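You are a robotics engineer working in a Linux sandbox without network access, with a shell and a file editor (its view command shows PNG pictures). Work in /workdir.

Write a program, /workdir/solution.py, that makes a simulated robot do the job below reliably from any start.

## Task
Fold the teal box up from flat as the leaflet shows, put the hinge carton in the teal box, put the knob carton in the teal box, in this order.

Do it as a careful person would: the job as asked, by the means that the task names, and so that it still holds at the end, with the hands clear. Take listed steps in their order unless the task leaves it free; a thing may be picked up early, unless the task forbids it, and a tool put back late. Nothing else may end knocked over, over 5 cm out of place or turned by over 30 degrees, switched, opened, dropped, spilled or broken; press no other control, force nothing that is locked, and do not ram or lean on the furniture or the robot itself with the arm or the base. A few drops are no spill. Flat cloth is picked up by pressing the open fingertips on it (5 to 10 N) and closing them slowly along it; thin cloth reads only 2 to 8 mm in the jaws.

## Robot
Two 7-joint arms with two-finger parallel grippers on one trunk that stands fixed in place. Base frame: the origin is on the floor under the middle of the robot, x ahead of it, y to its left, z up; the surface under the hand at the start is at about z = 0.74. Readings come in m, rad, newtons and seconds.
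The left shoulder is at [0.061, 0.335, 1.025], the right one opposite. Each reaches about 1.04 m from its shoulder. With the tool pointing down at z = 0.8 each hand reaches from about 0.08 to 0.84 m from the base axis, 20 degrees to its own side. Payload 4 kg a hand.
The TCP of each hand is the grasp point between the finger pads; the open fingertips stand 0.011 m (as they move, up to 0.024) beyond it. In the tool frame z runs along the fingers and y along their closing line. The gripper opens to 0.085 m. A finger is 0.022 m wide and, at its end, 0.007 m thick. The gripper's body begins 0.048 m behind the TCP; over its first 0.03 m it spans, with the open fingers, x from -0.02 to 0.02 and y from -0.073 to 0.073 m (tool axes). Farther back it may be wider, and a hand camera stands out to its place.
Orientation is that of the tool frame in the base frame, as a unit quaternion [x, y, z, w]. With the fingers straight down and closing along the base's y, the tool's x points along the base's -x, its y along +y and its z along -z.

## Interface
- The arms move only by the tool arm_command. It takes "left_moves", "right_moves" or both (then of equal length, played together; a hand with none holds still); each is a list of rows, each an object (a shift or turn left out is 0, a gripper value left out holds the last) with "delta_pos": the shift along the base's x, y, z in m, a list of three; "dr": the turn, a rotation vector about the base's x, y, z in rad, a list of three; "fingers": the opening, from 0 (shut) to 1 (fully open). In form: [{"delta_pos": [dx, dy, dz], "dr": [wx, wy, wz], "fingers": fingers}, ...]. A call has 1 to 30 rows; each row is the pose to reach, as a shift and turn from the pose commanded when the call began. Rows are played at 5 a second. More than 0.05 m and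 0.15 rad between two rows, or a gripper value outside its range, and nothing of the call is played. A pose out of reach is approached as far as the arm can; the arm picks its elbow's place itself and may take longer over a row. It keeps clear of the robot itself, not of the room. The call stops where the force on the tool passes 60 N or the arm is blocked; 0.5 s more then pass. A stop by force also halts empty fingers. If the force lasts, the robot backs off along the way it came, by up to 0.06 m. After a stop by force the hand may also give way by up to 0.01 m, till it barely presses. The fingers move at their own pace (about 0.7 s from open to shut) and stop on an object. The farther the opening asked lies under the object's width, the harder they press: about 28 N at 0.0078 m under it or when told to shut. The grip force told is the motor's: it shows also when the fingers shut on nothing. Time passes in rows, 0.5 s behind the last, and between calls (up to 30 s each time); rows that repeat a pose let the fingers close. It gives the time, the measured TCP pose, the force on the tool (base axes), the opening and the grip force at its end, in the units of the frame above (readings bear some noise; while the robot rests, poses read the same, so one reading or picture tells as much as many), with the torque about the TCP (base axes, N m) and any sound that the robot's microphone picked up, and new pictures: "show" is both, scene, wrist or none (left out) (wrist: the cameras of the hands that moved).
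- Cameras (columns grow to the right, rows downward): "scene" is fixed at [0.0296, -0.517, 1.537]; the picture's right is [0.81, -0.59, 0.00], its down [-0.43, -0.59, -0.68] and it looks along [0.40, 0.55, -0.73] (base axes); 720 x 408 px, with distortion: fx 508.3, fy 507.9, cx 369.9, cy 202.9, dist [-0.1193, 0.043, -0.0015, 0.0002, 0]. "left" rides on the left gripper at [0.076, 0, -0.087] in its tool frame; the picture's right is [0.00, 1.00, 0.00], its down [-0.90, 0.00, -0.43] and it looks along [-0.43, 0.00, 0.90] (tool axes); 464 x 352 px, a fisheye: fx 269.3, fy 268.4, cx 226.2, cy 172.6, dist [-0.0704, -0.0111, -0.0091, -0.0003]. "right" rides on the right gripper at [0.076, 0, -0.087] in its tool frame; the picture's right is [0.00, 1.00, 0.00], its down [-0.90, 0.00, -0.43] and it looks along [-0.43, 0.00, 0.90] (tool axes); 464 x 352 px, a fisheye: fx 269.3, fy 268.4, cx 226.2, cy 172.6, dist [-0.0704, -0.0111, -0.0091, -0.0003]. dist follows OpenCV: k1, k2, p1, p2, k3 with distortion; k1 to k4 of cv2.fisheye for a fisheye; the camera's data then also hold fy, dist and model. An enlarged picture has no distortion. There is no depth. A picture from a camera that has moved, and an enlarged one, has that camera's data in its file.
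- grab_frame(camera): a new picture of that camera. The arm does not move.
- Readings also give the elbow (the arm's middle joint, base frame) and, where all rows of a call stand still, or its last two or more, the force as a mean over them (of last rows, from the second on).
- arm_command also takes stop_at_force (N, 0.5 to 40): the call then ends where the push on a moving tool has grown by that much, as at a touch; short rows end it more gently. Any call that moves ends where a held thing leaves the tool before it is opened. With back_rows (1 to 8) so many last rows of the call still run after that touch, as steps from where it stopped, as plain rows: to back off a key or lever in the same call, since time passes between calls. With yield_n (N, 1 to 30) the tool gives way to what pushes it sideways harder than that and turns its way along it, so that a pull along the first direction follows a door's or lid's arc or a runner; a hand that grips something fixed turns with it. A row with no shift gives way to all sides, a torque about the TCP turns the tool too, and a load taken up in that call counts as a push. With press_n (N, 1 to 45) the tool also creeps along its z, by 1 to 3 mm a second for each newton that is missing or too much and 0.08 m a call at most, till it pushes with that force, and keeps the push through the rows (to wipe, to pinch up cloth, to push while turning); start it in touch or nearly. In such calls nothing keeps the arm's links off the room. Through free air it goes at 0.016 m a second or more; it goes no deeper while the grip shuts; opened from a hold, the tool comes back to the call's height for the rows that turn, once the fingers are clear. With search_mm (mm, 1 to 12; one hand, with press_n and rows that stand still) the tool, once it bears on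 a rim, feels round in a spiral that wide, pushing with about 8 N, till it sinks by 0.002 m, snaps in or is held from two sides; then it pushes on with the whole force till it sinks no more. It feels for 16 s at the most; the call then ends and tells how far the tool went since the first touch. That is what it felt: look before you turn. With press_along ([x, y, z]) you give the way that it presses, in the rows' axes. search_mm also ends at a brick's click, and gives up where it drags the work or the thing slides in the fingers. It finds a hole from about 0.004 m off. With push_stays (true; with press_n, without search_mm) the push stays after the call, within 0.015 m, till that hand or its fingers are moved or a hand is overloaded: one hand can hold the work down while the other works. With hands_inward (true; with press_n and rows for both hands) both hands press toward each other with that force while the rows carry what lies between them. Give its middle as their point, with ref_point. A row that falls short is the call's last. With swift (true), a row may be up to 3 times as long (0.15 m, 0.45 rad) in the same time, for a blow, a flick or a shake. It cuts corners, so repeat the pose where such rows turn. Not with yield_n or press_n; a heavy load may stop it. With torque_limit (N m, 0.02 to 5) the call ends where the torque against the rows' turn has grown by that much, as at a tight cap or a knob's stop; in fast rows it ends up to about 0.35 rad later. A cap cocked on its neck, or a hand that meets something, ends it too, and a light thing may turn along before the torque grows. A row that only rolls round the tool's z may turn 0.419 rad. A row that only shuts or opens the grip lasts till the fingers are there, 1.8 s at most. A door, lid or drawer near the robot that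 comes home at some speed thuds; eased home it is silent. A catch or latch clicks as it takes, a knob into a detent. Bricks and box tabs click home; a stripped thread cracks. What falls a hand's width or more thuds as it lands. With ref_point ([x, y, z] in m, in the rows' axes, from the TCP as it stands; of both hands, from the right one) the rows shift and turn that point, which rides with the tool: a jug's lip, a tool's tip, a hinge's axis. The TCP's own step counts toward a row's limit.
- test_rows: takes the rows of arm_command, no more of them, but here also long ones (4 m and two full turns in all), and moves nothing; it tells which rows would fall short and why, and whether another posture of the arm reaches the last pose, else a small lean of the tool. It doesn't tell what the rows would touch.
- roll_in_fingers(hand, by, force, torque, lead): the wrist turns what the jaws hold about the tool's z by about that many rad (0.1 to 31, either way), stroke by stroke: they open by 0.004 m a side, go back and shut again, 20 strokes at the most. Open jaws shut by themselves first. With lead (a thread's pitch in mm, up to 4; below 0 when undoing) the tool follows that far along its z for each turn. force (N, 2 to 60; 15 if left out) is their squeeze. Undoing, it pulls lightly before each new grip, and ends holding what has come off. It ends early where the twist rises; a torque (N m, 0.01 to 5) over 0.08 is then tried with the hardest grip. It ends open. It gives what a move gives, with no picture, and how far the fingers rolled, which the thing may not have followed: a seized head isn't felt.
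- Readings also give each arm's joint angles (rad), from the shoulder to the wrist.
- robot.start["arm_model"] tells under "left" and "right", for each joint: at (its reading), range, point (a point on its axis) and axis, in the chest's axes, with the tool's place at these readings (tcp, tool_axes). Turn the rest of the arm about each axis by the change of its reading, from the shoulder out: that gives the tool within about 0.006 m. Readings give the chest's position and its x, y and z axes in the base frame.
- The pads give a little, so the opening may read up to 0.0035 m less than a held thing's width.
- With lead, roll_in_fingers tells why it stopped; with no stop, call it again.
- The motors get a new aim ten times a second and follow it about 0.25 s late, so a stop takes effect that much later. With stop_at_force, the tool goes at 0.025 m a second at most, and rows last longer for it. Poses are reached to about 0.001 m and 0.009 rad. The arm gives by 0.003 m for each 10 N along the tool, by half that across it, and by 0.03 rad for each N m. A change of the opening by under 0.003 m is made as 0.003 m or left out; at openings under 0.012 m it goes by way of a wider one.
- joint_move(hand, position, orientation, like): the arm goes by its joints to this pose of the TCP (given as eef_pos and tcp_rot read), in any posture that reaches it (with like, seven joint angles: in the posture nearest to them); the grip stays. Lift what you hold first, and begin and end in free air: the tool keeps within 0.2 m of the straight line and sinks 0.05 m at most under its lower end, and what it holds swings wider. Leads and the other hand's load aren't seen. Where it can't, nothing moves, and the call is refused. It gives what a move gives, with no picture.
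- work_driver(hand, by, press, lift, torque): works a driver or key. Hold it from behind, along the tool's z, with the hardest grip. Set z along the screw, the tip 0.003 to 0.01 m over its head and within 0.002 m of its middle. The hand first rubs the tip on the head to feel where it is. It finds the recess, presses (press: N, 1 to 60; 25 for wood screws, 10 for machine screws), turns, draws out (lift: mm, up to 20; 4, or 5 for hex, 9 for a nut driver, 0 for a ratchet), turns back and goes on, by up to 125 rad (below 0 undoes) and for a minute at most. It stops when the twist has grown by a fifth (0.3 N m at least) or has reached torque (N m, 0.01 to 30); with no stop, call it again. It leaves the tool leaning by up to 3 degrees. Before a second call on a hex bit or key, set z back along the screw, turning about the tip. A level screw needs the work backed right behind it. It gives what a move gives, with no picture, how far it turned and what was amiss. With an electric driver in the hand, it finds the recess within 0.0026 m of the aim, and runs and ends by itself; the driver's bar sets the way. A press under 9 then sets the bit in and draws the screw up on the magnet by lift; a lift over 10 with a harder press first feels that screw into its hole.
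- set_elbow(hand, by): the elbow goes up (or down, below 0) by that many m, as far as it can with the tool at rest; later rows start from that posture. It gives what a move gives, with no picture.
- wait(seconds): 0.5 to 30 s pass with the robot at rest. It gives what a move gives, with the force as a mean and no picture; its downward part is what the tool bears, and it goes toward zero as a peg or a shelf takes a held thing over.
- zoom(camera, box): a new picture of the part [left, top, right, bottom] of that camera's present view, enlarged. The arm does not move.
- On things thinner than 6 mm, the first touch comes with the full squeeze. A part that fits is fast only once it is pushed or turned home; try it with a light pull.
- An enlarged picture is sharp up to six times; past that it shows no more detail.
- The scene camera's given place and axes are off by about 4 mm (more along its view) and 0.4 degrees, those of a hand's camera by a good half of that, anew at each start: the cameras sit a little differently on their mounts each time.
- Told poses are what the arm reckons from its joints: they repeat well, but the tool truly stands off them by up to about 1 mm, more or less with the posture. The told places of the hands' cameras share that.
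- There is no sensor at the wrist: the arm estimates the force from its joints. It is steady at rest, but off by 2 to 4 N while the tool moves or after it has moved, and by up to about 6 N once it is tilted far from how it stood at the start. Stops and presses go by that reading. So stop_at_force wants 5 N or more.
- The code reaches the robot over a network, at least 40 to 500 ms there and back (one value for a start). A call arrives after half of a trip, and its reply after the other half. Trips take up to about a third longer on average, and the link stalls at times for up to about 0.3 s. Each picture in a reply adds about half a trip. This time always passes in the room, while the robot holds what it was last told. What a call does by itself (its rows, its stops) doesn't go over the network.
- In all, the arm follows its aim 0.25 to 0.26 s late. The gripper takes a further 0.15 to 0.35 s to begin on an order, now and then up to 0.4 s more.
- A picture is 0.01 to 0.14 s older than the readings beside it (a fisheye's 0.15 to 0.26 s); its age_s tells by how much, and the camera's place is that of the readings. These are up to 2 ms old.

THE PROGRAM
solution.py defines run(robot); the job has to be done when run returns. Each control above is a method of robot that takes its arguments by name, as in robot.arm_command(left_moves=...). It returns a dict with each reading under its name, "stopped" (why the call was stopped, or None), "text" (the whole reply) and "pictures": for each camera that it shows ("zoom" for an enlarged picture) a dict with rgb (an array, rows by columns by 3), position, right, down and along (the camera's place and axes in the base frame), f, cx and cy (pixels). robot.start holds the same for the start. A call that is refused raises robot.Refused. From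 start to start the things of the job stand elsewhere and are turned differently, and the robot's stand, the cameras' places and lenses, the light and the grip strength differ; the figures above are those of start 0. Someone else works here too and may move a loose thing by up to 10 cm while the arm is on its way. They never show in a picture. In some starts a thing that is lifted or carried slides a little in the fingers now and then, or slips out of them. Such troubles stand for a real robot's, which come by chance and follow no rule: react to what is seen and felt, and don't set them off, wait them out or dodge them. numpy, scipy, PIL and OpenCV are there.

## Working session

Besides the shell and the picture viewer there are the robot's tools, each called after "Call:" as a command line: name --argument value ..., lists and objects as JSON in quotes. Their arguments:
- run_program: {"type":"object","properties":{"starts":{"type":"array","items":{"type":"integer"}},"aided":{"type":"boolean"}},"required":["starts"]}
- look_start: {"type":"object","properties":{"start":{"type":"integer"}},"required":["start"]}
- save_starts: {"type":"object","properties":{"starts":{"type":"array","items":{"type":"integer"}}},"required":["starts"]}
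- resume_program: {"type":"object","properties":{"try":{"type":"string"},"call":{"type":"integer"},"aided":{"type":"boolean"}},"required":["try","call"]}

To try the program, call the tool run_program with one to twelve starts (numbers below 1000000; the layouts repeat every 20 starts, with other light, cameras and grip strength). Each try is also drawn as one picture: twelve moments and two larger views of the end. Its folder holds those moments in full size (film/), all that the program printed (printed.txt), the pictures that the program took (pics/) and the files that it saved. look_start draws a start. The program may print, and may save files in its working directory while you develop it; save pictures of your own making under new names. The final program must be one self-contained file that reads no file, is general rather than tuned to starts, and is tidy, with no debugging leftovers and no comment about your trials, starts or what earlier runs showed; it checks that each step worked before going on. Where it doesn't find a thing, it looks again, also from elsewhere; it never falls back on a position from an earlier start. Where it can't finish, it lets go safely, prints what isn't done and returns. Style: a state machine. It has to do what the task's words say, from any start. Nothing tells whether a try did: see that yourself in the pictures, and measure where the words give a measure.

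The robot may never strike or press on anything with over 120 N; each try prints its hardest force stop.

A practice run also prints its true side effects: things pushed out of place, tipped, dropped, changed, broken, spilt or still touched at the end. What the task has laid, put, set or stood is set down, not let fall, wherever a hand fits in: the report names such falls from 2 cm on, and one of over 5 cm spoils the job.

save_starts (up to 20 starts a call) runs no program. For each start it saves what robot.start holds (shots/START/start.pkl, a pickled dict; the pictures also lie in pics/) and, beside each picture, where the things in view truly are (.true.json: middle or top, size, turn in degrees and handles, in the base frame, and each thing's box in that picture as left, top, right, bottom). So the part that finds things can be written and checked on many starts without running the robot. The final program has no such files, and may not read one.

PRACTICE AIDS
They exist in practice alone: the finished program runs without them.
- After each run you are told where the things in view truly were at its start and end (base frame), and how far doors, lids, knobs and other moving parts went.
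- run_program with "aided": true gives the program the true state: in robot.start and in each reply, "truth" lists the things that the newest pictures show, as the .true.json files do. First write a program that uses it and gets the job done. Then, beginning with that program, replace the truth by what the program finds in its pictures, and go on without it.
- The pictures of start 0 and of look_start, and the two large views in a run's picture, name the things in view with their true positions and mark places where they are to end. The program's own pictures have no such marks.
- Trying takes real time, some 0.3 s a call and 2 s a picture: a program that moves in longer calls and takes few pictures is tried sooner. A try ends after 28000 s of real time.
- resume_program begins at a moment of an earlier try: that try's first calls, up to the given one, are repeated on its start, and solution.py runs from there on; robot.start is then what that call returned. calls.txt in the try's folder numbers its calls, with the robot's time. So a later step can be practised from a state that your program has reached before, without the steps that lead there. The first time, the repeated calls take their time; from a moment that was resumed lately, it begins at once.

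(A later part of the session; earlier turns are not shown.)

```bash
cd /workdir && wc -l src/*.py && cat my/mk.sh && cat src/core.py src/picture.py
```

```text
  137 src/carry.py
  268 src/core.py
   88 src/dev.py
  333 src/fold.py
  233 src/job.py
  142 src/model.py
   95 src/picture.py
  186 src/sight.py
 1482 total
#!/bin/bash
cd /workdir; cat src/core.py src/picture.py src/model.py src/sight.py src/fold.py src/carry.py src/job.py src/dev.py my/d.py $@ > solution.py; python3 -m pyflakes solution.py 2>/dev/null | head; python3 -c "import ast;ast.parse(open('/workdir/solution.py').read())"
"""Folds the teal box up from its flat blank and puts the hinge carton, then the knob carton, in it.

After every step both hands park above the box, a model of the box is fitted to their cameras' pictures,
and the state machine takes the first step of the leaflet that the fitted crease angles show as not done.
Lengths are in m, angles in degrees and forces in N.
"""
import collections
import enum
import itertools
import math
import re
from dataclasses import dataclass, replace
from functools import cached_property

import cv2
import numpy as np
from scipy import ndimage
from scipy.spatial.transform import Rotation

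HANDS = ("left", "right")
SIDE = {"left": 1, "right": -1}
OTHER = {"left": "right", "right": "left"}
UP = np.array([0.0, 0.0, 1.0])
AHEAD = np.array([1.0, 0.0, 0.0])
TABLE = 0.74

FULL_GAP = 0.085
APPROACH = 0.1            # height from which a hand comes down on its work
PARK_HEIGHT = 0.22
GIVE = 0.00045            # how far an arm yields to a newton
USUAL_POSTURE = np.radians([0, 20, -30, 100, 10, 60])

CARD = 0.003
HALF_LENGTH = 0.108       # middle of the base to an end wall's crease
HALF_WIDTH = 0.0665       # middle of the base to a long wall's crease
WALL = 0.0635             # crease to upper edge of a wall
EAR_CREASE = 0.105        # middle of a long wall to an ear's crease
MID_CREASE = 0.175        # middle of the flat blank to the wall top, between an outer and an inner wall
INNER_WALL = 0.065

WALL_LIFTED = 9           # angles from which a crease counts as done
WALL_RAISED = 62
EAR_FOLDED = 58
EAR_CLEAR = 80            # below this an ear's lower edge lies on the end wall and blocks it
END_LIFTED = 14


class Setback(Exception):
    """A step did not go as planned; the state machine backs off and looks again."""


def vec(*values):
    return np.array(values, float)


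def unit(v):
    return np.asarray(v, float) / np.linalg.norm(v)


def sin(degrees):
    return math.sin(math.radians(degrees))


def cos(degrees):
    return math.cos(math.radians(degrees))


def tan(degrees):
    return math.tan(math.radians(degrees))


def tool_axes(along, camera_side):
    """Tool frame with the fingers pointing `along` and the hand camera toward `camera_side`."""
    z = unit(along)
    x = unit(camera_side - z * (camera_side @ z))
    return np.column_stack([x, np.cross(z, x), z])


def finger_reach(gap):
    """How far the fingertips stand beyond the TCP at this opening."""
    link = 0.05715
    return 0.0240 + math.sqrt(link ** 2 - (gap / 2 - 0.0052) ** 2) - 0.9958 * link


@dataclass(frozen=True)
class Pose:
    position: np.ndarray
    axes: np.ndarray
    gap: float

    def shifted(self, shift):
        return replace(self, position=self.position + shift)

    def with_gap(self, gap):
        return replace(self, gap=gap)

    def tip(self, offset=np.zeros(3)):
        return self.position + self.axes[:, 2] * finger_reach(self.gap) + offset


def tip_pose(point, axes, gap, offset=np.zeros(3)):
    """The pose that puts the fingertips' middle, plus `offset`, on `point`."""
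    return Pose(point - offset - axes[:, 2] * finger_reach(gap), axes, gap)


def hand_blocks(gap):
    """Lower and upper corners, in the tool frame, of blocks that enclose the gripper, the wrist and the camera."""
    tip, pad, body = finger_reach(gap), gap / 2, 0.063 + 0.12 * gap
    blocks = [(-0.020, 0.020, -body, body, -0.095, -0.045), (-0.038, 0.038, -0.045, 0.045, -0.140, -0.068),
              (-0.046, 0.046, -0.046, 0.046, -0.330, -0.130), (0.030, 0.108, -0.017, 0.017, -0.122, -0.080),
              (0.040, 0.083, -0.046, 0.046, -0.175, -0.135), (-0.062, -0.030, -0.020, 0.020, -0.130, -0.085)]
    for side in (1, -1):
        blocks += [(-0.011, 0.011, side * pad, side * (pad + 0.016), tip - 0.045, tip),
                   (-0.014, 0.014, side * pad, side * (pad + 0.030), tip - 0.056, tip - 0.038),
                   (-0.014, 0.014, side * pad, side * (0.055 + 0.45 * pad), tip - 0.068, tip - 0.050)]
    blocks = np.reshape(blocks, (-1, 3, 2))
    return blocks.min(axis=2), blocks.max(axis=2)


def clearance(first, second):
    """The least distance between two hands at these poses."""
    grid = np.array(list(itertools.product((0, 0.5, 1), np.linspace(0, 1, 4), np.linspace(0, 1, 4))))
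    least = np.inf
    for one, other in ((first, second), (second, first)):
        low, high = hand_blocks(one.gap)
        points = (low[:, None] + (high - low)[:, None] * grid).reshape(-1, 3) @ one.axes.T + one.position
        points = ((points - other.position) @ other.axes)[:, None]
        low, high = hand_blocks(other.gap)
        outside = np.maximum(low - points, points - high)
        least = min(least, (np.linalg.norm(outside.clip(min=0), axis=2) + outside.max(axis=2).clip(max=0)).min())
    return least


class Arms:
    """Moves the hands through absolute poses and keeps track of what they were last told."""

    ROWS_PER_CALL = 24

    def __init__(self, robot):
        self.robot = robot
        self.readings = dict(robot.start)
        self.aim = {hand: self.pose(hand) for hand in HANDS}
        self.model = robot.start["arm_model"]
        self.clicks = 0

    def pose(self, hand):
        return Pose(np.array(self.readings[hand + "_eef_pos"]),
                    Rotation.from_quat(self.readings[hand + "_tcp_rot"]).as_matrix(),
                    min(FULL_GAP, max(0.0, self.readings[hand + "_opening"])))

    def force(self, hand):
        return np.array(self.readings[hand + "_contact_force"])

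    def lag(self, hand):
        """How far the hand is held off its aim by what it pushes against."""
        return self.pose(hand).position - self.aim[hand].position

    def reach_margin(self, hand, pose):
        """How far the wrist stays from where the elbow would be fully bent or straight."""
        model = self.model[hand]
        shoulder, elbow, wrist = (np.array(model["point"][joint]) for joint in (1, 3, 5))
        upper, fore = np.linalg.norm(elbow - shoulder), np.linalg.norm(wrist - elbow)
        bent = math.sqrt(upper ** 2 + fore ** 2 + 2 * upper * fore * math.cos(model["range"][3][1]))
        shoulder = self.readings["chest position"] + shoulder @ np.array(self.readings["chest axes"])
        span = np.linalg.norm(pose.position - pose.axes[:, 2] * np.linalg.norm(model["tcp"] - wrist) - shoulder)
        return min(span - bent, upper + fore - span)

    def easiest(self, options, plan):
        """The first option that leaves both hands room in all poses of its plan, or else the roomiest."""
        best, most = None, -np.inf
        for option in options:
            poses = plan(option)
            room = min(self.reach_margin(hand, pose.shifted(UP * lift))
                       for hand in poses for pose in poses[hand] for lift in (0, APPROACH)) / 0.025
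            if room > most and len(poses) == 2:
                room = min(room, *(clearance(left, right) / 0.015 for left in poses["left"] for right in poses["right"]))
            if room >= 1:
                return option
            if room > most:
                best, most = option, room
        return best

    def move(self, step=0.04, turn=0.13, touch=None, carrying=False, **paths):
        """Plays a list of poses for each named hand; tells whether a touch of `touch` N ended it."""
        rows = {hand: self._subdivide(hand, path, step, turn) for hand, path in paths.items()}
        count = max(len(path) for path in rows.values())
        for path in rows.values():
            path += [path[-1]] * (count - len(path))
        for first in range(0, count, self.ROWS_PER_CALL):
            part = {hand: path[first:first + self.ROWS_PER_CALL] for hand, path in rows.items()}
            arguments = {hand + "_moves": self._rows(hand, path) for hand, path in part.items()}
            if touch:
                arguments["stop_at_force"] = touch
            reply = self.robot.arm_command(**arguments)
            self.readings.update(reply)
            self.clicks += reply["text"].count("click")
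            stop = reply["stopped"] or ("a pose was out of reach" if "out of reach" in reply["text"] else None)
            for hand, path in part.items():
                self.aim[hand] = self.pose(hand).with_gap(path[-1].gap) if stop else path[-1]
            if not stop:
                continue
            if "left the tool" in stop and not carrying:
                played = first + int(re.search(r"row (\d+)", reply["text"]).group(1)) - 1
                return self.move(step, turn, touch, **{hand: path[played:] for hand, path in rows.items()})
            if touch and reply["stopped"] and "left the tool" not in stop:
                return True
            raise Setback(stop)
        return False

    def take_turns(self, goals):
        """Takes the hands to their goals one after the other, in the order that keeps them farther apart."""
        rows = {hand: self._subdivide(hand, [goal], 0.02, 0.13) for hand, goal in goals.items()}

        def room(first):
            return min([clearance(pose, self.aim[OTHER[first]]) for pose in rows[first]]
                       + [clearance(pose, goals[first]) for pose in rows.get(OTHER[first], ())])

        for hand in sorted(goals, key=room, reverse=True):
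            self.move(**{hand: [goals[hand]]})

    def swing_to(self, hand, pose):
        """Takes the hand to `pose` by the arm's joints, in its usual posture and through free air."""
        reply = self.robot.joint_move(hand=hand, position=pose.position.tolist(), like=[*USUAL_POSTURE.tolist(), 0.0],
                                      orientation=Rotation.from_matrix(pose.axes).as_quat().tolist())
        self.readings.update(reply)
        self.aim[hand] = pose.with_gap(self.aim[hand].gap)

    def settle_posture(self, hand):
        """Brings an arm whose elbow or wrist has wandered back to its usual posture."""
        joints = np.array(self.readings[hand + "_joint angles"])
        if np.abs(joints[:6] - USUAL_POSTURE)[::2].max() > math.radians(50) or joints[1] < 0:
            self.swing_to(hand, self.aim[hand])

    def _subdivide(self, hand, path, step, turn):
        rows, last = [], self.aim[hand]
        for pose in path:
            shift = pose.position - last.position
            spin = Rotation.from_matrix(pose.axes @ last.axes.T).as_rotvec()
            count = max(1, math.ceil(np.linalg.norm(shift) / step), math.ceil(np.linalg.norm(spin) / turn))
            for part in np.arange(1, count + 1) / count:
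                rows.append(Pose(last.position + shift * part,
                                 Rotation.from_rotvec(spin * part).as_matrix() @ last.axes, pose.gap))
            last = pose
        return rows

    def _rows(self, hand, path):
        aim = self.aim[hand]
        return [{"delta_pos": (pose.position - aim.position).tolist(),
                 "dr": Rotation.from_matrix(pose.axes @ aim.axes.T).as_rotvec().tolist(),
                 "fingers": float(np.clip(pose.gap / FULL_GAP, 0.0, 1.0))} for pose in path]


class Frame:
    """Axes on the box: u along it to the robot's left, v across it toward the robot, w up from the table."""

    def __init__(self, origin, yaw):
        u = vec(cos(yaw), sin(yaw), 0)
        self.origin = np.array(origin, float)
        self.axes = np.column_stack([u, np.cross(UP, u), UP])

    def point(self, u, v, w):
        return self.origin + self.axes @ vec(u, v, w)

    def way(self, u, v, w):
        return self.axes @ vec(u, v, w)

    def local(self, point):
        return (point - self.origin) @ self.axes


TABLE_COLOUR = np.float32([1.0, 0.84, 0.66])
COLOURS = {                # ranges of hue and of saturation, and the least brightness
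    "teal": [((150, 200), (0.25, 1), 0.04)],
    "orange": [((5, 27), (0.48, 1), 0.15)],
    "yellow": [((38, 60), (0.44, 1), 0.15), ((31, 38), (0.6, 1), 0.15)],
    "white": [((0, 360), (0, 0.2), 0.4)],
    "wood": [((20, 45), (0.12, 0.48), 0.2)],
}


def coloured(rgb, hues, saturations, dimmest):
    hsv = cv2.cvtColor(rgb, cv2.COLOR_RGB2HSV)
    return cv2.inRange(hsv, (hues[0], saturations[0], dimmest), (hues[1], saturations[1], 2.0)) > 0


def table_grid(cell, height=0.0):
    """Points a `cell` apart over all of the table that the hands can reach; rows run along x, columns along y."""
    x, y = np.arange(0.1, 0.95, cell), np.arange(-0.75, 0.75, cell)
    return np.stack(np.broadcast_arrays(x[:, None], y, TABLE + height), axis=-1)


def grown(mask, by):
    return cv2.dilate(mask.astype(np.uint8), np.ones((2 * by + 1, 2 * by + 1), np.uint8)) > 0


class Picture:
    """A camera picture, taken with the hands at these poses, that knows where points of the room fall in it.

    `mount` is how the camera sits off its told place: a shift and a turn (rad), in its own axes.
    """

    def __init__(self, data, mount, hands):
        told = np.column_stack([data["right"], data["down"], data["along"]])
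        self.data, self.hands, self.rgb = data, hands, data["rgb"]
        self.position = data["position"] + told @ mount[:3]
        self.axes = told @ Rotation.from_rotvec(mount[3:]).as_matrix()

    def project(self, points):
        """Pixel (column, row) of each point; points out of sight land outside the picture."""
        local = (points - self.position) @ self.axes
        off_axis = np.hypot(local[..., 0], local[..., 1]) + 1e-9
        angle = np.arctan2(off_axis, local[..., 2])
        fisheye = self.data["model"] == "fisheye"
        widest = 1.25 if fisheye else 0.85
        beyond, angle = (angle - widest).clip(min=0), angle.clip(max=widest)
        if fisheye:
            radius = angle * np.polyval([*self.data["dist"][::-1], 1.0], angle ** 2)
        else:
            k1, k2, _, _, k3 = self.data["dist"]
            radius = np.tan(angle) * np.polyval([k3, k2, k1, 1.0], np.tan(angle) ** 2)
        flat = local[..., :2] * ((radius + beyond) / off_axis)[..., None]
        return flat * (self.data["f"], self.data["fy"]) + (self.data["cx"], self.data["cy"])

    def sample(self, image, points):
        """The values of `image`, which is as large as the picture, at a grid of points of the room; 0 outside it."""
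        return cv2.remap(image, self.project(points).astype(np.float32), None, cv2.INTER_LINEAR)

    def paint(self, thing, size):
        """The thing's silhouette, 255 on 0, as it would show in this picture made `size` (columns, rows) large."""
        shapes = thing.shapes(self.position)
        pixels = (self.project(np.vstack([points for points, _ in shapes])) + 0.5) * size / self.rgb.shape[1::-1] - 0.5
        pixels, first = np.rint(pixels * 16).astype(np.int32), 0
        canvas = np.zeros(size[::-1], np.uint8)
        for points, filled in shapes:
            cv2.fillPoly(canvas, [pixels[first:first + len(points)]], 255 * filled, shift=4)
            first += len(points)
        return canvas

    @cached_property
    def balanced(self):
        """The picture, smoothed, with its colour cast taken out by the known colour of the bare table."""
        smooth, grid = cv2.blur(self.rgb, (3, 3)).astype(np.float32) / 255, table_grid(0.01)[20:-20, 30:-30]
        bare = self.uncovered & coloured(smooth, (15, 55), (0.1, 0.55), 0.2)
        samples = self.sample(smooth, grid)[self.sample(bare.astype(np.float32), grid) > 0.99]
        return smooth * TABLE_COLOUR / np.median(samples / samples[:, :1], axis=0) if len(samples) > 50 else smooth

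    @cached_property
    def colours(self):
        """Masks of the pixels that have the colour of the box, of each carton, of a label and of the table."""
        return {name: np.any([coloured(self.balanced, *limits) for limits in ranges], axis=0) for name, ranges in COLOURS.items()}

    @cached_property
    def uncovered(self):
        """True where the picture shows the room, false where a hand or the lens's rim is in the way."""
        covered = (cv2.blur(self.rgb.max(axis=2), (5, 5)) < 10).astype(np.uint8)
        grid = np.array(list(itertools.product((0, 0.5, 1), (0, 0.5, 1), np.linspace(0, 1, 9))))
        for pose in self.hands:
            for low, high in zip(*hand_blocks(pose.gap)):
                points = (low + (high - low) * grid) @ pose.axes.T + pose.position
                ahead = points[(points - self.position) @ self.axes[:, 2] > 0.035]
                if len(ahead):
                    cv2.fillConvexPoly(covered, cv2.convexHull(self.project(ahead).astype(np.int32)), 1)
        return ~grown(covered, 2)
```

```bash
cd /workdir && cat src/model.py src/sight.py
```

```text
def polygon(*corners, piece=0.025):
    """An outline with its sides cut into short pieces, so that they can bend in a picture."""
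    corners = np.array(corners, float)
    return np.vstack([np.linspace(a, b, math.ceil(np.linalg.norm(b - a) / piece), endpoint=False)
                      for a, b in zip(corners, np.roll(corners, -1, axis=0))])


def flap(length, root, tip):
    """Outline (away from the crease, along it) of a panel with these half widths at its crease and at its free edge."""
    return polygon((0, -root), (length, -tip), (length, tip), (0, root))


def cut_edge(*corners):
    """The strip between a panel's two faces along these corners of its outline."""
    return polygon(*[(*corner, CARD / 2) for corner in corners], *[(*corner, -CARD / 2) for corner in corners[::-1]])


BASE_PANEL = flap(2 * HALF_LENGTH, HALF_WIDTH, HALF_WIDTH)
SLOT = flap(0.0035, 0.013, 0.013) - (0.00175, 0)
WALL_PANEL = flap(0.0625, EAR_CREASE, EAR_CREASE)
WALL_EDGE = cut_edge((0.0625, -EAR_CREASE), (0.0625, EAR_CREASE))
EAR_CORNERS = ((0, 0.061), (0.035, 0.0585), (0.0605, 0.0465), (0.0605, 0.002))
EAR_PANEL = polygon((0, 0.002), *EAR_CORNERS)
EAR_EDGE = cut_edge(*EAR_CORNERS[:3])
END_PANELS = (flap(WALL, HALF_WIDTH, HALF_WIDTH), flap(0.0068, 0.063, 0.063), flap(0.0605, 0.063, 0.06))
FLAT = (0,) * 10


class Box(Frame):
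    """The box as last seen: x, y and yaw, then how far each crease is folded, in m and degrees."""

    WALLS = {-1: 3, 1: 4}
    EARS = {("left", -1): 5, ("left", 1): 6, ("right", -1): 7, ("right", 1): 8}
    ENDS = {"left": [9, 10], "right": [11, 12]}

    def __init__(self, values):
        super().__init__((values[0], values[1], TABLE), values[2])
        self.values = values

    def wall(self, side):
        return self.values[self.WALLS[side]]

    def ear(self, hand, side):
        return self.values[self.EARS[hand, side]]

    def end(self, hand):
        """How far the outer wall at this hand's end is raised, and how far the inner wall is rolled over it."""
        return self.values[self.ENDS[hand]]

    def latched(self, hand):
        raised, rolled = self.end(hand)
        return raised > 80 and rolled > 160

    def offset(self, other):
        """How far the corners of the base are, at most, from those of `other`."""
        return max(np.linalg.norm(self.point(u, v, 0) - other.point(u, v, 0))
                   for u in (-HALF_LENGTH, HALF_LENGTH) for v in (-HALF_WIDTH, HALF_WIDTH))

    def surrounds(self, carton):
        return bool((np.abs(self.local(carton.origin)[:2]) < (HALF_LENGTH, HALF_WIDTH)).all())

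    def rim(self):
        """Points along the panels' edges where these stand higher than a carton."""
        points = np.vstack([crease + polygon(*outline, piece=0.006) @ np.array(axes[:2]) for crease, axes, outline, _ in self.panels()])
        return points[points[:, 2] > TABLE + 0.035]

    def wall_axes(self, side):
        """The ways up a long wall and square to it, inward."""
        angle = self.wall(side)
        return self.way(0, side * cos(angle), sin(angle)), self.way(0, -side * sin(angle), cos(angle))

    def panels(self):
        """Each panel's crease, its axes (away from the crease, along it, square to the card), outline and cut edge."""
        u, v, _ = self.axes.T
        for side in self.WALLS:
            crease, (rise, inward) = self.point(0, side * HALF_WIDTH, CARD / 2), self.wall_axes(side)
            yield crease, (rise, u, inward), WALL_PANEL, WALL_EDGE
            for hand in HANDS:
                along, angle = SIDE[hand] * u, self.ear(hand, side)
                axes = along * cos(angle) + inward * sin(angle), rise, inward * cos(angle) - along * sin(angle)
                yield crease + along * EAR_CREASE, axes, EAR_PANEL, EAR_EDGE
        for hand in HANDS:
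            along, crease = SIDE[hand] * u, self.point(SIDE[hand] * HALF_LENGTH, 0, CARD / 2)
            raised, rolled = self.end(hand)
            for angle, outline in zip((raised, raised + rolled / 2, raised + rolled), END_PANELS):
                away = along * cos(angle) + UP * sin(angle)
                yield crease, (away, v, UP * cos(angle) - along * sin(angle)), outline, None
                crease = crease + away * outline[:, 0].max()

    def shapes(self, eye):
        """Outlines to paint one over the other as seen from `eye`, each with whether it is teal."""
        flat = self.axes.T[:2]
        layers = [(0.0, [(self.point(-HALF_LENGTH, 0, CARD) + BASE_PANEL @ flat, True)]
                   + [(self.point(u, v, CARD) + SLOT @ flat, False) for u in (-0.1, 0.1) for v in (-0.036, 0.036)])]
        for crease, axes, outline, edge in self.panels():
            axes = np.array(axes)
            middle, near = crease + outline @ axes[:2], axes[2] * math.copysign(CARD / 2, axes[2] @ (eye - crease))
            rim = [] if edge is None else [(crease + edge @ axes, False)]
            layers.append((middle[:, 2].max(), [(middle - near, True), *rim, (middle + near, True)]))
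        return [shape for _, shapes in sorted(layers, key=lambda layer: layer[0]) for shape in shapes]


@dataclass(frozen=True)
class CartonKind:
    name: str
    colour: str
    size: tuple

    def stances(self):
        """Length, width and height when it lies flat, on its side or on its end."""
        length, width, height = self.size
        return (length, width, height), (length, height, width), (width, height, length)


CARTONS = (CartonKind("hinge carton", "orange", (0.095, 0.052, 0.028)), CartonKind("knob carton", "yellow", (0.08, 0.045, 0.028)))


class Carton(Frame):
    """A carton as last seen: x, y and z of the middle of its underside, and the yaw of its length.

    It is `level` unless the pictures agree badly with that, as when it leans on something.
    """

    def __init__(self, kind, size, values, level=True):
        super().__init__(values[:3], values[3])
        self.kind, self.size, self.values, self.level = kind, size, values, level
        self.length, self.width, self.height = size

    def corners(self, w=0.0):
        return np.array([self.point(u * self.length / 2, v * self.width / 2, w) for u, v in ((1, 1), (-1, 1), (-1, -1), (1, -1))])

    def outline(self):
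        return polygon(*self.corners(), piece=0.006)

    def shapes(self, eye):
        low, high = self.corners(), self.corners(self.height)
        return [(polygon(*face), True) for face in [high] + [(low[i - 1], low[i], high[i], high[i - 1]) for i in range(4)]]

    def shifted(self, shift):
        return Carton(self.kind, self.size, self.values + np.append(shift, 0))


class View:
    """A picture as evidence for one thing: how much each pixel looks like it, and which pixels count."""

    LEVELS = (8, 4, 2, 1)

    def __init__(self, picture, likeness, weight):
        rows, columns = likeness.shape
        self.picture = picture
        self.levels = {level: [cv2.resize(image.astype(np.float32), (columns // level, rows // level), interpolation=cv2.INTER_AREA)
                               for image in (likeness, weight)] for level in self.LEVELS}

    def residual(self, thing, level, picture=None):
        """The thing as it would show less the thing as it does, in the picture made `level` times smaller."""
        likeness, weight = self.levels[level]
        rows, columns = likeness.shape
        canvas = (picture or self.picture).paint(thing, (3 * columns, 3 * rows))
        painted = cv2.resize(canvas, (columns, rows), interpolation=cv2.INTER_AREA) * np.float32(1 / 255)
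        return cv2.GaussianBlur((painted - likeness) * weight, (5, 5), 1.0).ravel()


def residuals(views, thing, level):
    return np.concatenate([view.residual(thing, level) for view in views])


def misfit(views, thing):
    """The pixels where the thing and the pictures disagree, as a share of those that show it."""
    shown = sum((likeness * weight).sum() for likeness, weight in (view.levels[2] for view in views))
    return (np.abs(residuals(views, thing, 2)) > 0.5).sum() / shown if shown > 10 else math.inf


def refine(residual, values, nudges, doubts, rounds=4):
    """Gauss-Newton steps, with slopes taken over `nudges` and each value trusted to within its doubt."""
    start, stiffness = values, 2.5 * (nudges / doubts) ** 2
    for _ in range(rounds):
        slopes = np.array([residual(values + nudge) - residual(values - nudge) for nudge in np.diag(nudges)]) / 2
        pull = slopes @ residual(values) + stiffness * (values - start) / nudges
        step = np.linalg.solve(slopes @ slopes.T + np.diag(stiffness), pull)
        values = values - nudges * step.clip(-6, 6)
        if np.abs(step).max() < 0.3:
            break
    return values


def search_box(pictures, folds):
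    """Where on the table a box folded this far fits the teal of the pictures best, or None."""
    cell = 0.005
    grid = table_grid(cell)
    evidence = sum(picture.sample(picture.colours["teal"].astype(np.float32) - picture.colours["wood"], grid) for picture in pictures)
    best, most = None, 0.4
    for yaw in range(0, 180, 3):
        inside = np.zeros((121, 121), np.uint8)
        for points, _ in Box(vec(0, 0, yaw, *folds)).shapes(UP):
            cv2.fillPoly(inside, [np.rint(points[:, 1::-1] / cell + 60).astype(np.int32)], 1)
        scores = cv2.filter2D(evidence, -1, (2.0 * inside - grown(inside, 3)) / inside.sum(), borderType=cv2.BORDER_CONSTANT)
        if scores.max() > most:
            best, most = Box(vec(*grid.reshape(-1, 3)[scores.argmax(), :2], yaw, *folds)), scores.max()
    return best


def box_view(picture, box):
    """How much of each pixel is teal card that hangs together with where `box` would show; cartons don't count."""
    colours = picture.colours
    labels = cv2.connectedComponents(grown(colours["teal"], 4).astype(np.uint8))[1]
    region = np.isin(labels, labels[colours["teal"] & (picture.paint(box, labels.shape[::-1]) > 0)])
    red, green, _ = cv2.split(picture.rgb.astype(np.float32))
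    tint, mixture = (green - red) / (green + red + 10), np.zeros_like(red)
    if region.any():
        table = min(np.median(tint[grown(region, 6) & ~region]), -0.03) + 0.01
        card = np.percentile(tint[region & colours["teal"]], 25)
        mixture = np.clip((tint - table) / (card - table), 0, 1) * region
    cartons = ndimage.binary_fill_holes(grown(colours["orange"] | colours["yellow"], 3))
    cartons |= grown(colours["white"] & grown(cartons, 30), 3)
    return View(picture, 2 * mixture / (1 + mixture), picture.uncovered & ~cartons)


WALL_STATES = [(angle, 0, 0) for angle in (0, 16, 30, 45, 60, 70, 80, 90, 100)]
END_STATES = ((0, 0), (0, 25), (0, 60), (20, 80), (45, 110), (45, 40), (70, 135), (90, 180))
CREASE_STATES = ([([index, Box.EARS["left", side], Box.EARS["right", side]], WALL_STATES) for side, index in Box.WALLS.items()]
                 + [(index, range(60, 101, 10)) for index in Box.WALLS.values()]
                 + [(index, END_STATES) for index in Box.ENDS.values()]
                 + [(index, range(-12, 121, 6)) for index in Box.EARS.values()])


def fit_box(views, box):
    """The place and the crease angles, near those of `box`, that explain the views best."""
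    def residual(values):
        return residuals(views, Box(values), level)

    values = box.values
    for level in View.LEVELS:
        for index, states in CREASE_STATES:
            trials = np.tile(values, (len(states) + 1, 1))
            trials[1:, index] = states
            values = min(trials, key=lambda trial: np.square(residual(trial)).sum() + (trial != values).any())
        values = refine(residual, values, level * vec(0.001, 0.001, 0.4, *[1.5] * 10), vec(0.05, 0.05, 15, *[12] * 10))
    return Box(values)


def fit_mounts(pictures, box):
    """The mount of each hand's camera, from its pictures of the unmoved flat blank with the hand turned two ways."""
    views = {hand: [box_view(picture, box) for picture in pictures[hand]] for hand in HANDS}

    def residual(values):
        blank = Box(vec(*values[:3], *FLAT))
        return np.concatenate([view.residual(blank, level, Picture(view.picture.data, mount, ()))
                               for hand, mount in zip(HANDS, values[3:].reshape(2, 6)) for view in views[hand]])

    values = np.append(box.values[:3], np.zeros(12))
    for level in (4, 2, 1):
        values = refine(residual, values, level * vec(0.001, 0.001, 0.3, *np.tile(np.repeat((0.001, 0.003), 3), 2)),
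                        vec(0.05, 0.05, 10, *np.tile(np.repeat((0.0025, 0.005), 3), 2)))
    return dict(zip(HANDS, values[3:].reshape(2, 6)))


def carton_sightings(picture, kind):
    """Each patch of the carton's colour and about its size, as a view with a first guess of x, y, z and yaw."""
    cell, colours = 0.0025, picture.colours
    grid = table_grid(cell, kind.size[2] / 2)
    _, labels, stats, _ = cv2.connectedComponentsWithStats(grown(colours[kind.colour], 2).astype(np.uint8))
    for label in 1 + np.flatnonzero(stats[1:, cv2.CC_STAT_AREA] > 200):
        pixels = cv2.findNonZero(((labels == label) & colours[kind.colour]).astype(np.uint8))
        patch = cv2.fillConvexPoly(np.zeros(labels.shape, np.float32), cv2.convexHull(pixels), 1.0)
        purity = (colours[kind.colour] | grown(colours["white"], 3) | ~picture.uncovered)[patch > 0].mean()
        backdrop = (colours["wood"] | colours["teal"])[grown(patch, 9) & ~grown(patch, 3) & picture.uncovered]
        if purity > 0.7 and backdrop.sum() > 0.5 * backdrop.size:
            places = grid[picture.sample(patch, grid) > 0.5][:, :2]
            if 0.3 < len(places) * cell ** 2 / (kind.size[0] * kind.size[1]) < 3.5:
                spread = np.linalg.eigh(np.cov(places.T))[1][:, 1]
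                yield View(picture, patch, picture.uncovered), vec(*places.mean(axis=0), TABLE, math.degrees(math.atan2(*spread[::-1])))


def fit_carton(views, guess, kind):
    """The stance and place near the guess that explain the views best; its height is fitted where there are several."""
    best, least = None, math.inf
    for size, turn in itertools.product(kind.stances(), (0, 60, 120)):
        values = guess + vec(0, 0, 0, turn)
        for level in (4, 2, 1):
            values = refine(lambda values: residuals(views, Carton(kind, size, values), level), values,
                            level * vec(0.001, 0.001, 0.001, 1.5), vec(0.03, 0.03, 0.02 if len(views) > 1 else 0.0002, 40))
        carton = Carton(kind, size, values)
        if best is None or misfit(views, carton) < least - 0.01:
            best, least = carton, misfit(views, carton)
        if least < 0.01:
            break
    return Carton(kind, best.size, best.values, least < 0.08)


def find_carton(pictures, kind):
    """The carton as the pictures show it, or None."""
    sightings = [(view, fit_carton([view], guess, kind)) for picture in pictures for view, guess in carton_sightings(picture, kind)]
    sightings = [(view, carton) for view, carton in sightings if carton.level] or [
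        (view, carton) for view, carton in sightings if misfit([view], carton) < 0.35]
    if not sightings:
        return None
    _, best = max(sightings, key=lambda sighting: sighting[0].levels[8][0].sum())
    views = [view for view, carton in sightings if np.linalg.norm(carton.origin - best.origin) < 0.08]
    return fit_carton(views, best.values, kind) if len(views) > 1 else best


class Eyes:
    """Takes pictures, and keeps what is known of how the cameras sit on their mounts."""

    def __init__(self, arms):
        self.arms = arms
        self.mounts = {}

    def take(self, *cameras):
        robot = self.arms.robot
        robot.wait(seconds=0.5)
        hands = [self.arms.pose(hand) for hand in HANDS]
        return [Picture(robot.grab_frame(camera=camera)["pictures"][camera], self.mounts.get(camera, np.zeros(6)), hands)
                for camera in cameras]

    def locate(self, box, camera):
        """The box where this camera shows it now, folded as it was."""
        views = [box_view(picture, box) for picture in self.take(camera)]
        place, folds = box.values[:3], box.values[3:]
        for level in (8, 4, 2):
            place = refine(lambda place: residuals(views, Box(vec(*place, *folds)), level), place,
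                           level * vec(0.001, 0.001, 0.4), vec(0.02, 0.02, 5))
        found = Box(vec(*place, *folds))
        if misfit(views, found) > 0.15:
            raise Setback("the box is not where it was")
        return found
```

```bash
cd /workdir && cat src/fold.py
```

```text
# Ways of the inner fingertip at an end of the box: u, w, the opening and the hand's lean.
STRADDLE = ((0.114, 0.089, 0.015, 4), (0.112, 0.088, 0.03, 8), (0.111, 0.087, 0.045, 12), (0.11, 0.086, 0.06, 16),
            (0.108, 0.084, 0.072, 19), (0.106, 0.082, 0.072, 22), (0.103, 0.079, 0.068, 22), (0.1, 0.077, 0.06, 22),
            (0.095, 0.075, 0.05, 22), (0.085, 0.072, 0.048, 20), (0.075, 0.069, 0.047, 17))
ROLL = ((0.066, 0.053, 0.045), (0.072, 0.041, 0.038), (0.08, 0.033, 0.03), (0.088, 0.029, 0.02), (0.095, 0.027, 0.011),
        (0.1, 0.025, 0.007))


def hand_axes(box, hand, lean=0.0, tilt=0.0, swing=-90.0):
    """Fingers down, the wrist leaning to the hand's own side and tilting toward the robot.

    The camera points at the other hand for swing 0, toward the robot for 90 and away from it for -90.
    """
    own = SIDE[hand]
    return tool_axes(box.way(-own * tan(lean), -tan(tilt), -1), box.way(-own * cos(swing), sin(swing), 0))


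def park_pose(box, hand, swing=-90.0):
    return tip_pose(box.point(SIDE[hand] * 0.17, 0.0, PARK_HEIGHT), hand_axes(box, hand, swing=swing), 0.0)


def turned(arms, box, hand, axes):
    """The path that swings the upright hand round to the heading of `axes`, by the way that keeps its wrist off its stop."""
    aim = arms.aim[hand]
    halfway = [hand_axes(box, hand, swing=0)] if aim.axes[:, 0] @ axes[:, 0] < -0.3 else []
    return [replace(aim, axes=step) for step in halfway + [tool_axes(-UP, axes[:, 0])]]


def park(arms, box, hands=HANDS):
    """Lifts the hands clear of the box and takes each to its own side."""
    eased = {hand: arms.aim[hand].shifted(arms.lag(hand)) for hand in hands}
    arms.move(**{hand: [pose, pose, pose.shifted(UP * max(0.0, APPROACH - box.local(pose.tip())[2]))] for hand, pose in eased.items()})
    arms.take_turns({hand: Pose(park_pose(box, hand).position, tool_axes(-UP, arms.aim[hand].axes[:, 0]), 0.0) for hand in hands})
    arms.move(**{hand: turned(arms, box, hand, park_pose(box, hand).axes) for hand in hands})
    for hand in hands:
        arms.settle_posture(hand)


def approach(arms, box, hand, pose, height=APPROACH):
    """Turns the parked hand, then brings it down on `pose` from above."""
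    arms.move(**{hand: turned(arms, box, hand, pose.axes) + [pose.shifted(UP * height), pose]})


def hold_pose(box, hand, u, v, lean, tilt=0.0, swing=-90.0):
    """Shut fingers standing on the base."""
    axes = hand_axes(box, hand, lean, tilt, swing)
    heel = -0.005 * axes[:, 1] * np.clip(axes[2, 1] * 10, -1, 1) - 0.008 * axes[:, 0] * np.clip(axes[2, 0] * 10, -1, 1)
    return tip_pose(box.point(u, v, CARD), axes, 0.0, heel)


def hold_down(arms, eyes, box, hand, contact, force):
    """Pins the box to the table with a straight push of `force`."""
    arms.move(**{hand: turned(arms, box, hand, contact.axes) + [contact.shifted(UP * APPROACH)]})
    if arms.move(touch=12, **{hand: [contact.shifted(UP * 0.01)]}):
        raise Setback("something is in the holding hand's way")
    wanted = arms.force(hand) + UP * force
    arms.move(step=0.005, **{hand: [contact.shifted(-UP * force * GIVE)] * 2})
    for _ in range(3):
        excess = arms.force(hand) - wanted
        if np.linalg.norm(excess) < 4:
            break
        arms.move(**{hand: [arms.aim[hand].shifted(np.clip(excess * GIVE, -0.005, 0.005))]})
    if eyes.locate(box, OTHER[hand]).offset(box) > 0.008:
        raise Setback("the box has moved")


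def draw_along(arms, hand, shift):
    """The hand that pins the box eases its push and slides the box over the table."""
    eased = arms.aim[hand].shifted(arms.lag(hand) * 0.7)
    arms.move(step=0.005, **{hand: [eased, eased.shifted(shift)]})


def pad_pose(point, outward, axes, gap):
    """The pose that puts the sharp tip edge of the outer finger's pad on `point`."""
    heel = -0.011 * axes[:, 0] * np.clip(axes[2, 0] * 10, -1, 1)
    return tip_pose(point, axes, gap, axes[:, 1] * np.sign(axes[:, 1] @ outward) * gap / 2 + heel)


def bite(arms, hand, hinge, outward, length, axes, push, top):
    """Presses a pad against a flat panel's free edge and swings the panel up about `hinge`."""
    def on_arc(angle, depth, height=0.0):
        return pad_pose(hinge + outward * (length * cos(angle) - depth) + UP * (length * sin(angle) + height), outward, axes, 0.06)

    def feel(apart, floor):
        """The height at which the finger comes to rest beside the edge, and the force it read before it touched."""
        above = on_arc(0, -apart, 0.008)
        arms.move(**{hand: [arms.aim[hand].shifted(UP * max(0.0, above.position[2] - arms.aim[hand].position[2])), above]})
        unloaded = arms.force(hand)
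        arms.move(step=0.005, **{hand: [on_arc(0, -apart, floor)] * 2})
        print('feel %.1f' % (1000 * (floor + arms.lag(hand)[2])))
        return floor + arms.lag(hand)[2], unloaded

    if feel(0.016, -0.005)[0] < -0.0028:
        draw_along(arms, OTHER[hand], -outward * 0.028)
        raise Setback("the card lay at the table's edge")
    for apart in (0.004, 0.007, 0.01):
        table, free = feel(apart, -0.002)
        if table < 0.4 * CARD:
            break
    depth, floor = 0.001 * push, table + 0.0002
    arms.move(step=0.005, **{hand: [on_arc(0, depth, table - 0.0015), on_arc(2, depth, floor)]})
    for _ in range(4):
        missing = push - (arms.force(hand) - free) @ outward
        if missing < 1.5:
            break
        if missing > 0.8 * push:
            raise Setback("the finger missed the card's edge")
        extra = min(0.001 * missing, 0.005)
        depth += extra
        brace = arms.aim[OTHER[hand]].shifted((outward - UP * 0.3) * extra)
        arms.move(step=0.005, **{hand: [on_arc(2, depth, floor)], OTHER[hand]: [brace]})
    arms.move(**{hand: [on_arc(a, depth, floor) for a in np.arange(top, 2, -4)[::-1]]})
    arms.move(step=0.01, **{hand: [on_arc(top, -0.015)]})


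def holder_poses(box, hand, side, farther=0.0):
    """Ways to stand on the base between raised walls, toward `side` of its middle, best first."""
    return [hold_pose(box, hand, SIDE[hand] * (u + farther), side * (0.02 + farther / 4), lean, side * tilt)
            for u, lean in ((0.03, 12), (0.04, 3), (0.05, -6)) for tilt in (8, 0, 15, -10, -20)]


def lift_wall(arms, eyes, box, side):
    """Lifts the edge of a flat long wall off the table, far enough for a finger to get under it."""
    outward = box.way(0, side, 0)
    hinge = box.point(0, side * HALF_WIDTH, 0)

    def plan(option):
        (lean, holder_lean, holder_tilt), hand = option
        holder = OTHER[hand]
        return {hand: [pad_pose(hinge + outward * (WALL + 0.008), outward, hand_axes(box, hand, lean, side * 6, 0), 0.06)],
                holder: [hold_pose(box, holder, SIDE[holder] * 0.02, -side * 0.03, holder_lean, -side * holder_tilt)]}

    stances = ((0, 22, 25), (6, 22, 25), (0, 15, 20), (6, 15, 20), (12, 15, 20), (12, 8, 15))
    option = arms.easiest(itertools.product(stances, HANDS), plan)
    hand, holder = option[1], OTHER[option[1]]
    (start,), (contact,) = plan(option).values()
    above = start.shifted(UP * 0.1)
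    arms.move(**{hand: turned(arms, box, hand, start.axes) + [above.shifted(box.way(SIDE[hand] * 0.08, 0, 0.05)), above]})
    hold_down(arms, eyes, box, holder, contact, 38)
    arms.move(**{holder: [arms.aim[holder].shifted(outward * 0.005)]})
    bite(arms, hand, hinge, outward, WALL, start.axes, 18.0, 38)
    park(arms, box)


def raise_wall(arms, eyes, box, side):
    """Bends a lifted long wall far over the base and holds it there a while, so that it springs back to upright."""
    def on_arc(hand, angle, radius=0.053):
        axes = hand_axes(box, hand, 10, swing=-side * 90)
        corner = box.point(SIDE[hand] * 0.04, side * (HALF_WIDTH + radius * cos(angle)), CARD / 2 + radius * sin(angle))
        return tip_pose(corner, axes, 0.0, axes[:, 0] * 0.011)

    def plan(option):
        lean, hand = option
        return {hand: [on_arc(hand, 5, 0.07)], OTHER[hand]: [hold_pose(box, OTHER[hand], -SIDE[hand] * 0.048, -side * 0.02, lean)]}

    hands = HANDS if side > 0 else ["right" if box.axes[0, 0] > 0 else "left"]
    option = arms.easiest(itertools.product((18, 12), hands), plan)
    hand, holder = option[1], OTHER[option[1]]
    (start,), (contact,) = plan(option).values()
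    arms.move(**{hand: turned(arms, box, hand, start.axes)})
    hold_down(arms, eyes, box, holder, contact, 30)
    approach(arms, box, hand, start)
    arms.move(**{hand: [on_arc(hand, a) for a in range(10, 149, 6)]})
    arms.robot.wait(seconds=8)
    arms.move(**{hand: [on_arc(hand, a) for a in range(140, 59, -10)]})
    park(arms, box)


def fold_ear(arms, eyes, box, hand, side):
    """Sweeps an ear inward with shut fingers.

    Till its other ear props it, a wall tips in under a high push and the ear digs into the floor,
    so the fingers then begin slanted and low.
    """
    own, holder = SIDE[hand], OTHER[hand]
    propped = box.ear(holder, side) > EAR_FOLDED
    rise, inward = box.wall_axes(side)
    along = box.way(own, 0, 0)
    hinge = box.point(own * EAR_CREASE, side * HALF_WIDTH, CARD / 2)
    swing = -90 if side > 0 else 65 if propped else 90

    def on_arc(angle, stance, slant):
        low = 0.0 if propped else np.interp(angle, (25, 70), (1, 0))
        axes = hand_axes(box, hand, *(vec(*stance) * (1 - low) + vec(*slant) * vec(1, side) * low), swing)
        face = inward * cos(angle) - along * sin(angle)
        spot = hinge + rise * (0.028 - 0.012 * low) + (along * cos(angle) + inward * sin(angle)) * (0.042 + 0.006 * low)
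        return tip_pose(spot - face * 0.013, axes, 0.0)

    def plan(option):
        stance, contact = option
        outside = on_arc(0, *stance).shifted(box.way(0, side * (0.022 + 0.04 * max(0.0, cos(box.wall(side)))), 0))
        return {hand: [outside, on_arc(100, *stance), on_arc(158, *stance)], holder: [contact]}

    stances = itertools.product(((0, 0), (0, 8), (0, -8), (-6, 0), (-6, -8), (0, -15), (-6, -15)), ((20, 4), (15, 12), (8, 20)))
    stance, contact = arms.easiest(itertools.product(stances, holder_poses(box, holder, -side, 0.025 * (side < 0))), plan)
    outside = plan((stance, contact))[hand][0]
    arms.move(**{hand: turned(arms, box, hand, outside.axes)})
    hold_down(arms, eyes, box, holder, contact, 35)
    approach(arms, box, hand, outside)
    arms.move(**{hand: [on_arc(a, *stance) for a in np.arange(158, -10, -10)[::-1]]})
    arms.robot.wait(seconds=6)
    arms.move(**{hand: [on_arc(a, *stance) for a in np.arange(70, 158, 15)[::-1]] + [on_arc(70, *stance).shifted(along * 0.015)]})
    park(arms, box)


@dataclass(frozen=True)
class End:
    """The poses of a hand that works on its own end of the box, toward `side` of the middle."""
    box: Frame
    hand: str
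    side: int
    tilt: float
    holder: Pose

    @staticmethod
    def choose(arms, box, hand):
        def plan(end):
            return {hand: [end.finger(0.258, 0.01, 0.0, v=0.0), end.finger(0.106, 0.082, 0.072, 22), end.finger(0.064, 0.066, 0.048, 15),
                           end.finger(0.066, 0.055, 0.045, 10)], OTHER[hand]: [end.holder]}

        side = max((1, -1), key=lambda side: arms.reach_margin(hand, End(box, hand, side, 0, None).pinch(0.1, 0.014, 0.01)))
        tilts = (0, 10, 18, 25, 32) if side > 0 else (10, 18, 0)
        return arms.easiest((End(box, hand, side, tilt, contact) for tilt in tilts for contact in holder_poses(box, OTHER[hand], -side)), plan)

    @property
    def outward(self):
        return self.box.way(SIDE[self.hand], 0, 0)

    def axes(self, lean, tilt):
        return hand_axes(self.box, self.hand, lean, -self.side * tilt)

    def finger(self, u, w, gap, lean=0.0, v=0.025):
        """The pose that puts the lowest point of the inner finger's pad at (u, w)."""
        point = self.box.point(SIDE[self.hand] * u, self.side * v, w)
        return pad_pose(point, -self.outward, self.axes(lean, self.tilt), gap)

    def behind(self, angle):
        """The open hand, with the outer finger's pad against the top of an outer wall that is raised by `angle`."""
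        point = self.box.point(SIDE[self.hand] * (HALF_LENGTH + WALL * cos(angle)), self.side * 0.025, WALL * sin(angle) - 0.012)
        return pad_pose(point, self.outward, self.axes(22, self.tilt), FULL_GAP)

    def pinch(self, u, w, gap):
        """As `finger`, but tilted so far that the palm can come down on the wall's top."""
        return replace(self, tilt=40).finger(u, w, gap, v=0.017)


def lift_end(arms, eyes, box, hand):
    """Lifts the edge of a flat inner wall off the table, far enough for a finger to get under it."""
    end = End.choose(arms, box, hand)
    axes = end.axes(6, end.tilt)
    hold_down(arms, eyes, box, OTHER[hand], end.holder, 38)
    arms.move(**{hand: [pad_pose(box.point(SIDE[hand] * 0.248, 0, 0.1), end.outward, axes, 0.06)]})
    bite(arms, hand, box.point(SIDE[hand] * MID_CREASE, 0, 0), end.outward, INNER_WALL, axes, 13, 64)
    park(arms, box)


def square_walls(arms, box, hand):
    """Presses on the top edges of the two ears at this hand's end, which stands the long walls upright."""
    def on_ears(w, lean):
        return tip_pose(box.point(SIDE[hand] * 0.107, 0, w), hand_axes(box, hand, lean, swing=0), 0.07)

    lean = arms.easiest((8, 0, -8), lambda lean: {hand: [on_ears(0.06, lean)]})
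    approach(arms, box, hand, on_ears(0.08, lean), 0.04)
    arms.move(step=0.005, **{hand: [on_ears(0.05, lean)] * 2})


def press_home(arms, end):
    """With the doubled wall lightly pinched, the palm presses its top till the tabs click into their slots."""
    hand = end.hand
    arms.clicks = 0
    for gap in (0.009, 0.006, 0.003, 0.007, 0.009):
        arms.move(**{hand: [end.pinch(0.1045 - gap / 2, 0.019, gap)] * 6})
        arms.move(step=0.003, **{hand: [end.pinch(0.1045 - gap / 2, -0.006, gap)] * 4})
        missing = 42 - arms.force(hand)[2]
        if 3 < missing < 27:
            arms.move(step=0.003, **{hand: [arms.aim[hand].shifted(-UP * missing * GIVE)] * 4})
        spy.ang('press gap %g F %.0f %.0f' % (gap, 42 - missing, arms.force(hand)[2]))
        arms.move(step=0.01, **{hand: [arms.aim[hand].shifted(arms.lag(hand))] * 2})
        if arms.clicks:
            return True
    return False


def seat(arms, box, hand):
    """Presses a latched wall's top level with the shut fingertips."""
    top = tip_pose(box.point(SIDE[hand] * 0.103, 0, WALL + CARD), hand_axes(box, hand), 0.0)
    arms.move(**{hand: [top.shifted(UP * 0.03)] * 4})
    arms.move(step=0.005, **{hand: [top.shifted(-UP * 35 * GIVE)] * 8})
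    spy.ang('seat F%.0f' % arms.force(hand)[2])


def straddle(arms, end):
    """Stands the outer wall up, and gets one finger behind it and the other on top of the inner wall."""
    hand = end.hand
    raised, rolled = end.box.end(hand)
    if rolled < 70:
        arms.move(**{hand: [end.finger(0.258, w, 0.0, v=0.0) for w in (0.1, 0.01, 0.01)]})
        arms.move(step=0.005, **{hand: [end.finger(u, w, 0.0, v=0.0) for u, w in ((0.241, 0.01), (0.229, 0.022), (0.214, 0.028))]})
        arc = [(a, np.interp(a, (20, 50), (0.098, 0.09))) for a in range(20, 95, 5)]
        arms.move(**{hand: [end.finger(0.115 + radius * cos(a), radius * sin(a), 0.0, v=0.025 * (a - 20) / 70) for a, radius in arc]})
        over = [end.finger(*place) for place in STRADDLE]
    else:
        over = [end.behind(angle) for angle in np.linspace(raised, 90, 8)] + [end.finger(0.066, 0.072, 0.06, 15)]
        outside = over[0].shifted(end.outward * 0.012)
        arms.move(**{hand: [outside.shifted(UP * APPROACH), outside]})
    arms.move(step=0.01, **{hand: over + [end.finger(0.064, 0.066, 0.048, 15), end.finger(0.066, 0.055, 0.045, 10)]})


def roll_end(arms, eyes, box, hand):
    """Raises an end wall, rolls its inner wall down over the ears and latches it."""
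    end, helper = End.choose(arms, box, hand), OTHER[hand]
    hold_down(arms, eyes, box, helper, end.holder, 30)
    straddle(arms, end)
    park(arms, box, (helper,))
    if not box.latched(helper):
        square_walls(arms, box, helper)
    down = [end.pinch(*place) for place in ROLL]
    arms.move(step=0.003, turn=0.08, **{hand: down})
    arms.move(**{hand: [end.pinch(0.1045, 0.023, 0.0)] * 15})
    caught = arms.pose(hand).gap > 2.6 * CARD
    print('pinch %.1f' % (arms.pose(hand).gap * 1000))
    if not box.latched(helper):
        park(arms, box, (helper,))
    if caught and press_home(arms, end):
        arms.move(**{hand: [arms.aim[hand].with_gap(0.04)] * 4})
        arms.move(step=0.02, **{hand: [arms.aim[hand].shifted(UP * 0.03)]})
        arms.move(**{hand: [end.finger(0.085, 0.1, 0.04)]})
        seat(arms, box, hand)
    else:
        arms.move(step=0.01, **{hand: down[::-1] + [end.behind(angle) for angle in (90, 75, 60, 45)]})
    park(arms, box)
```

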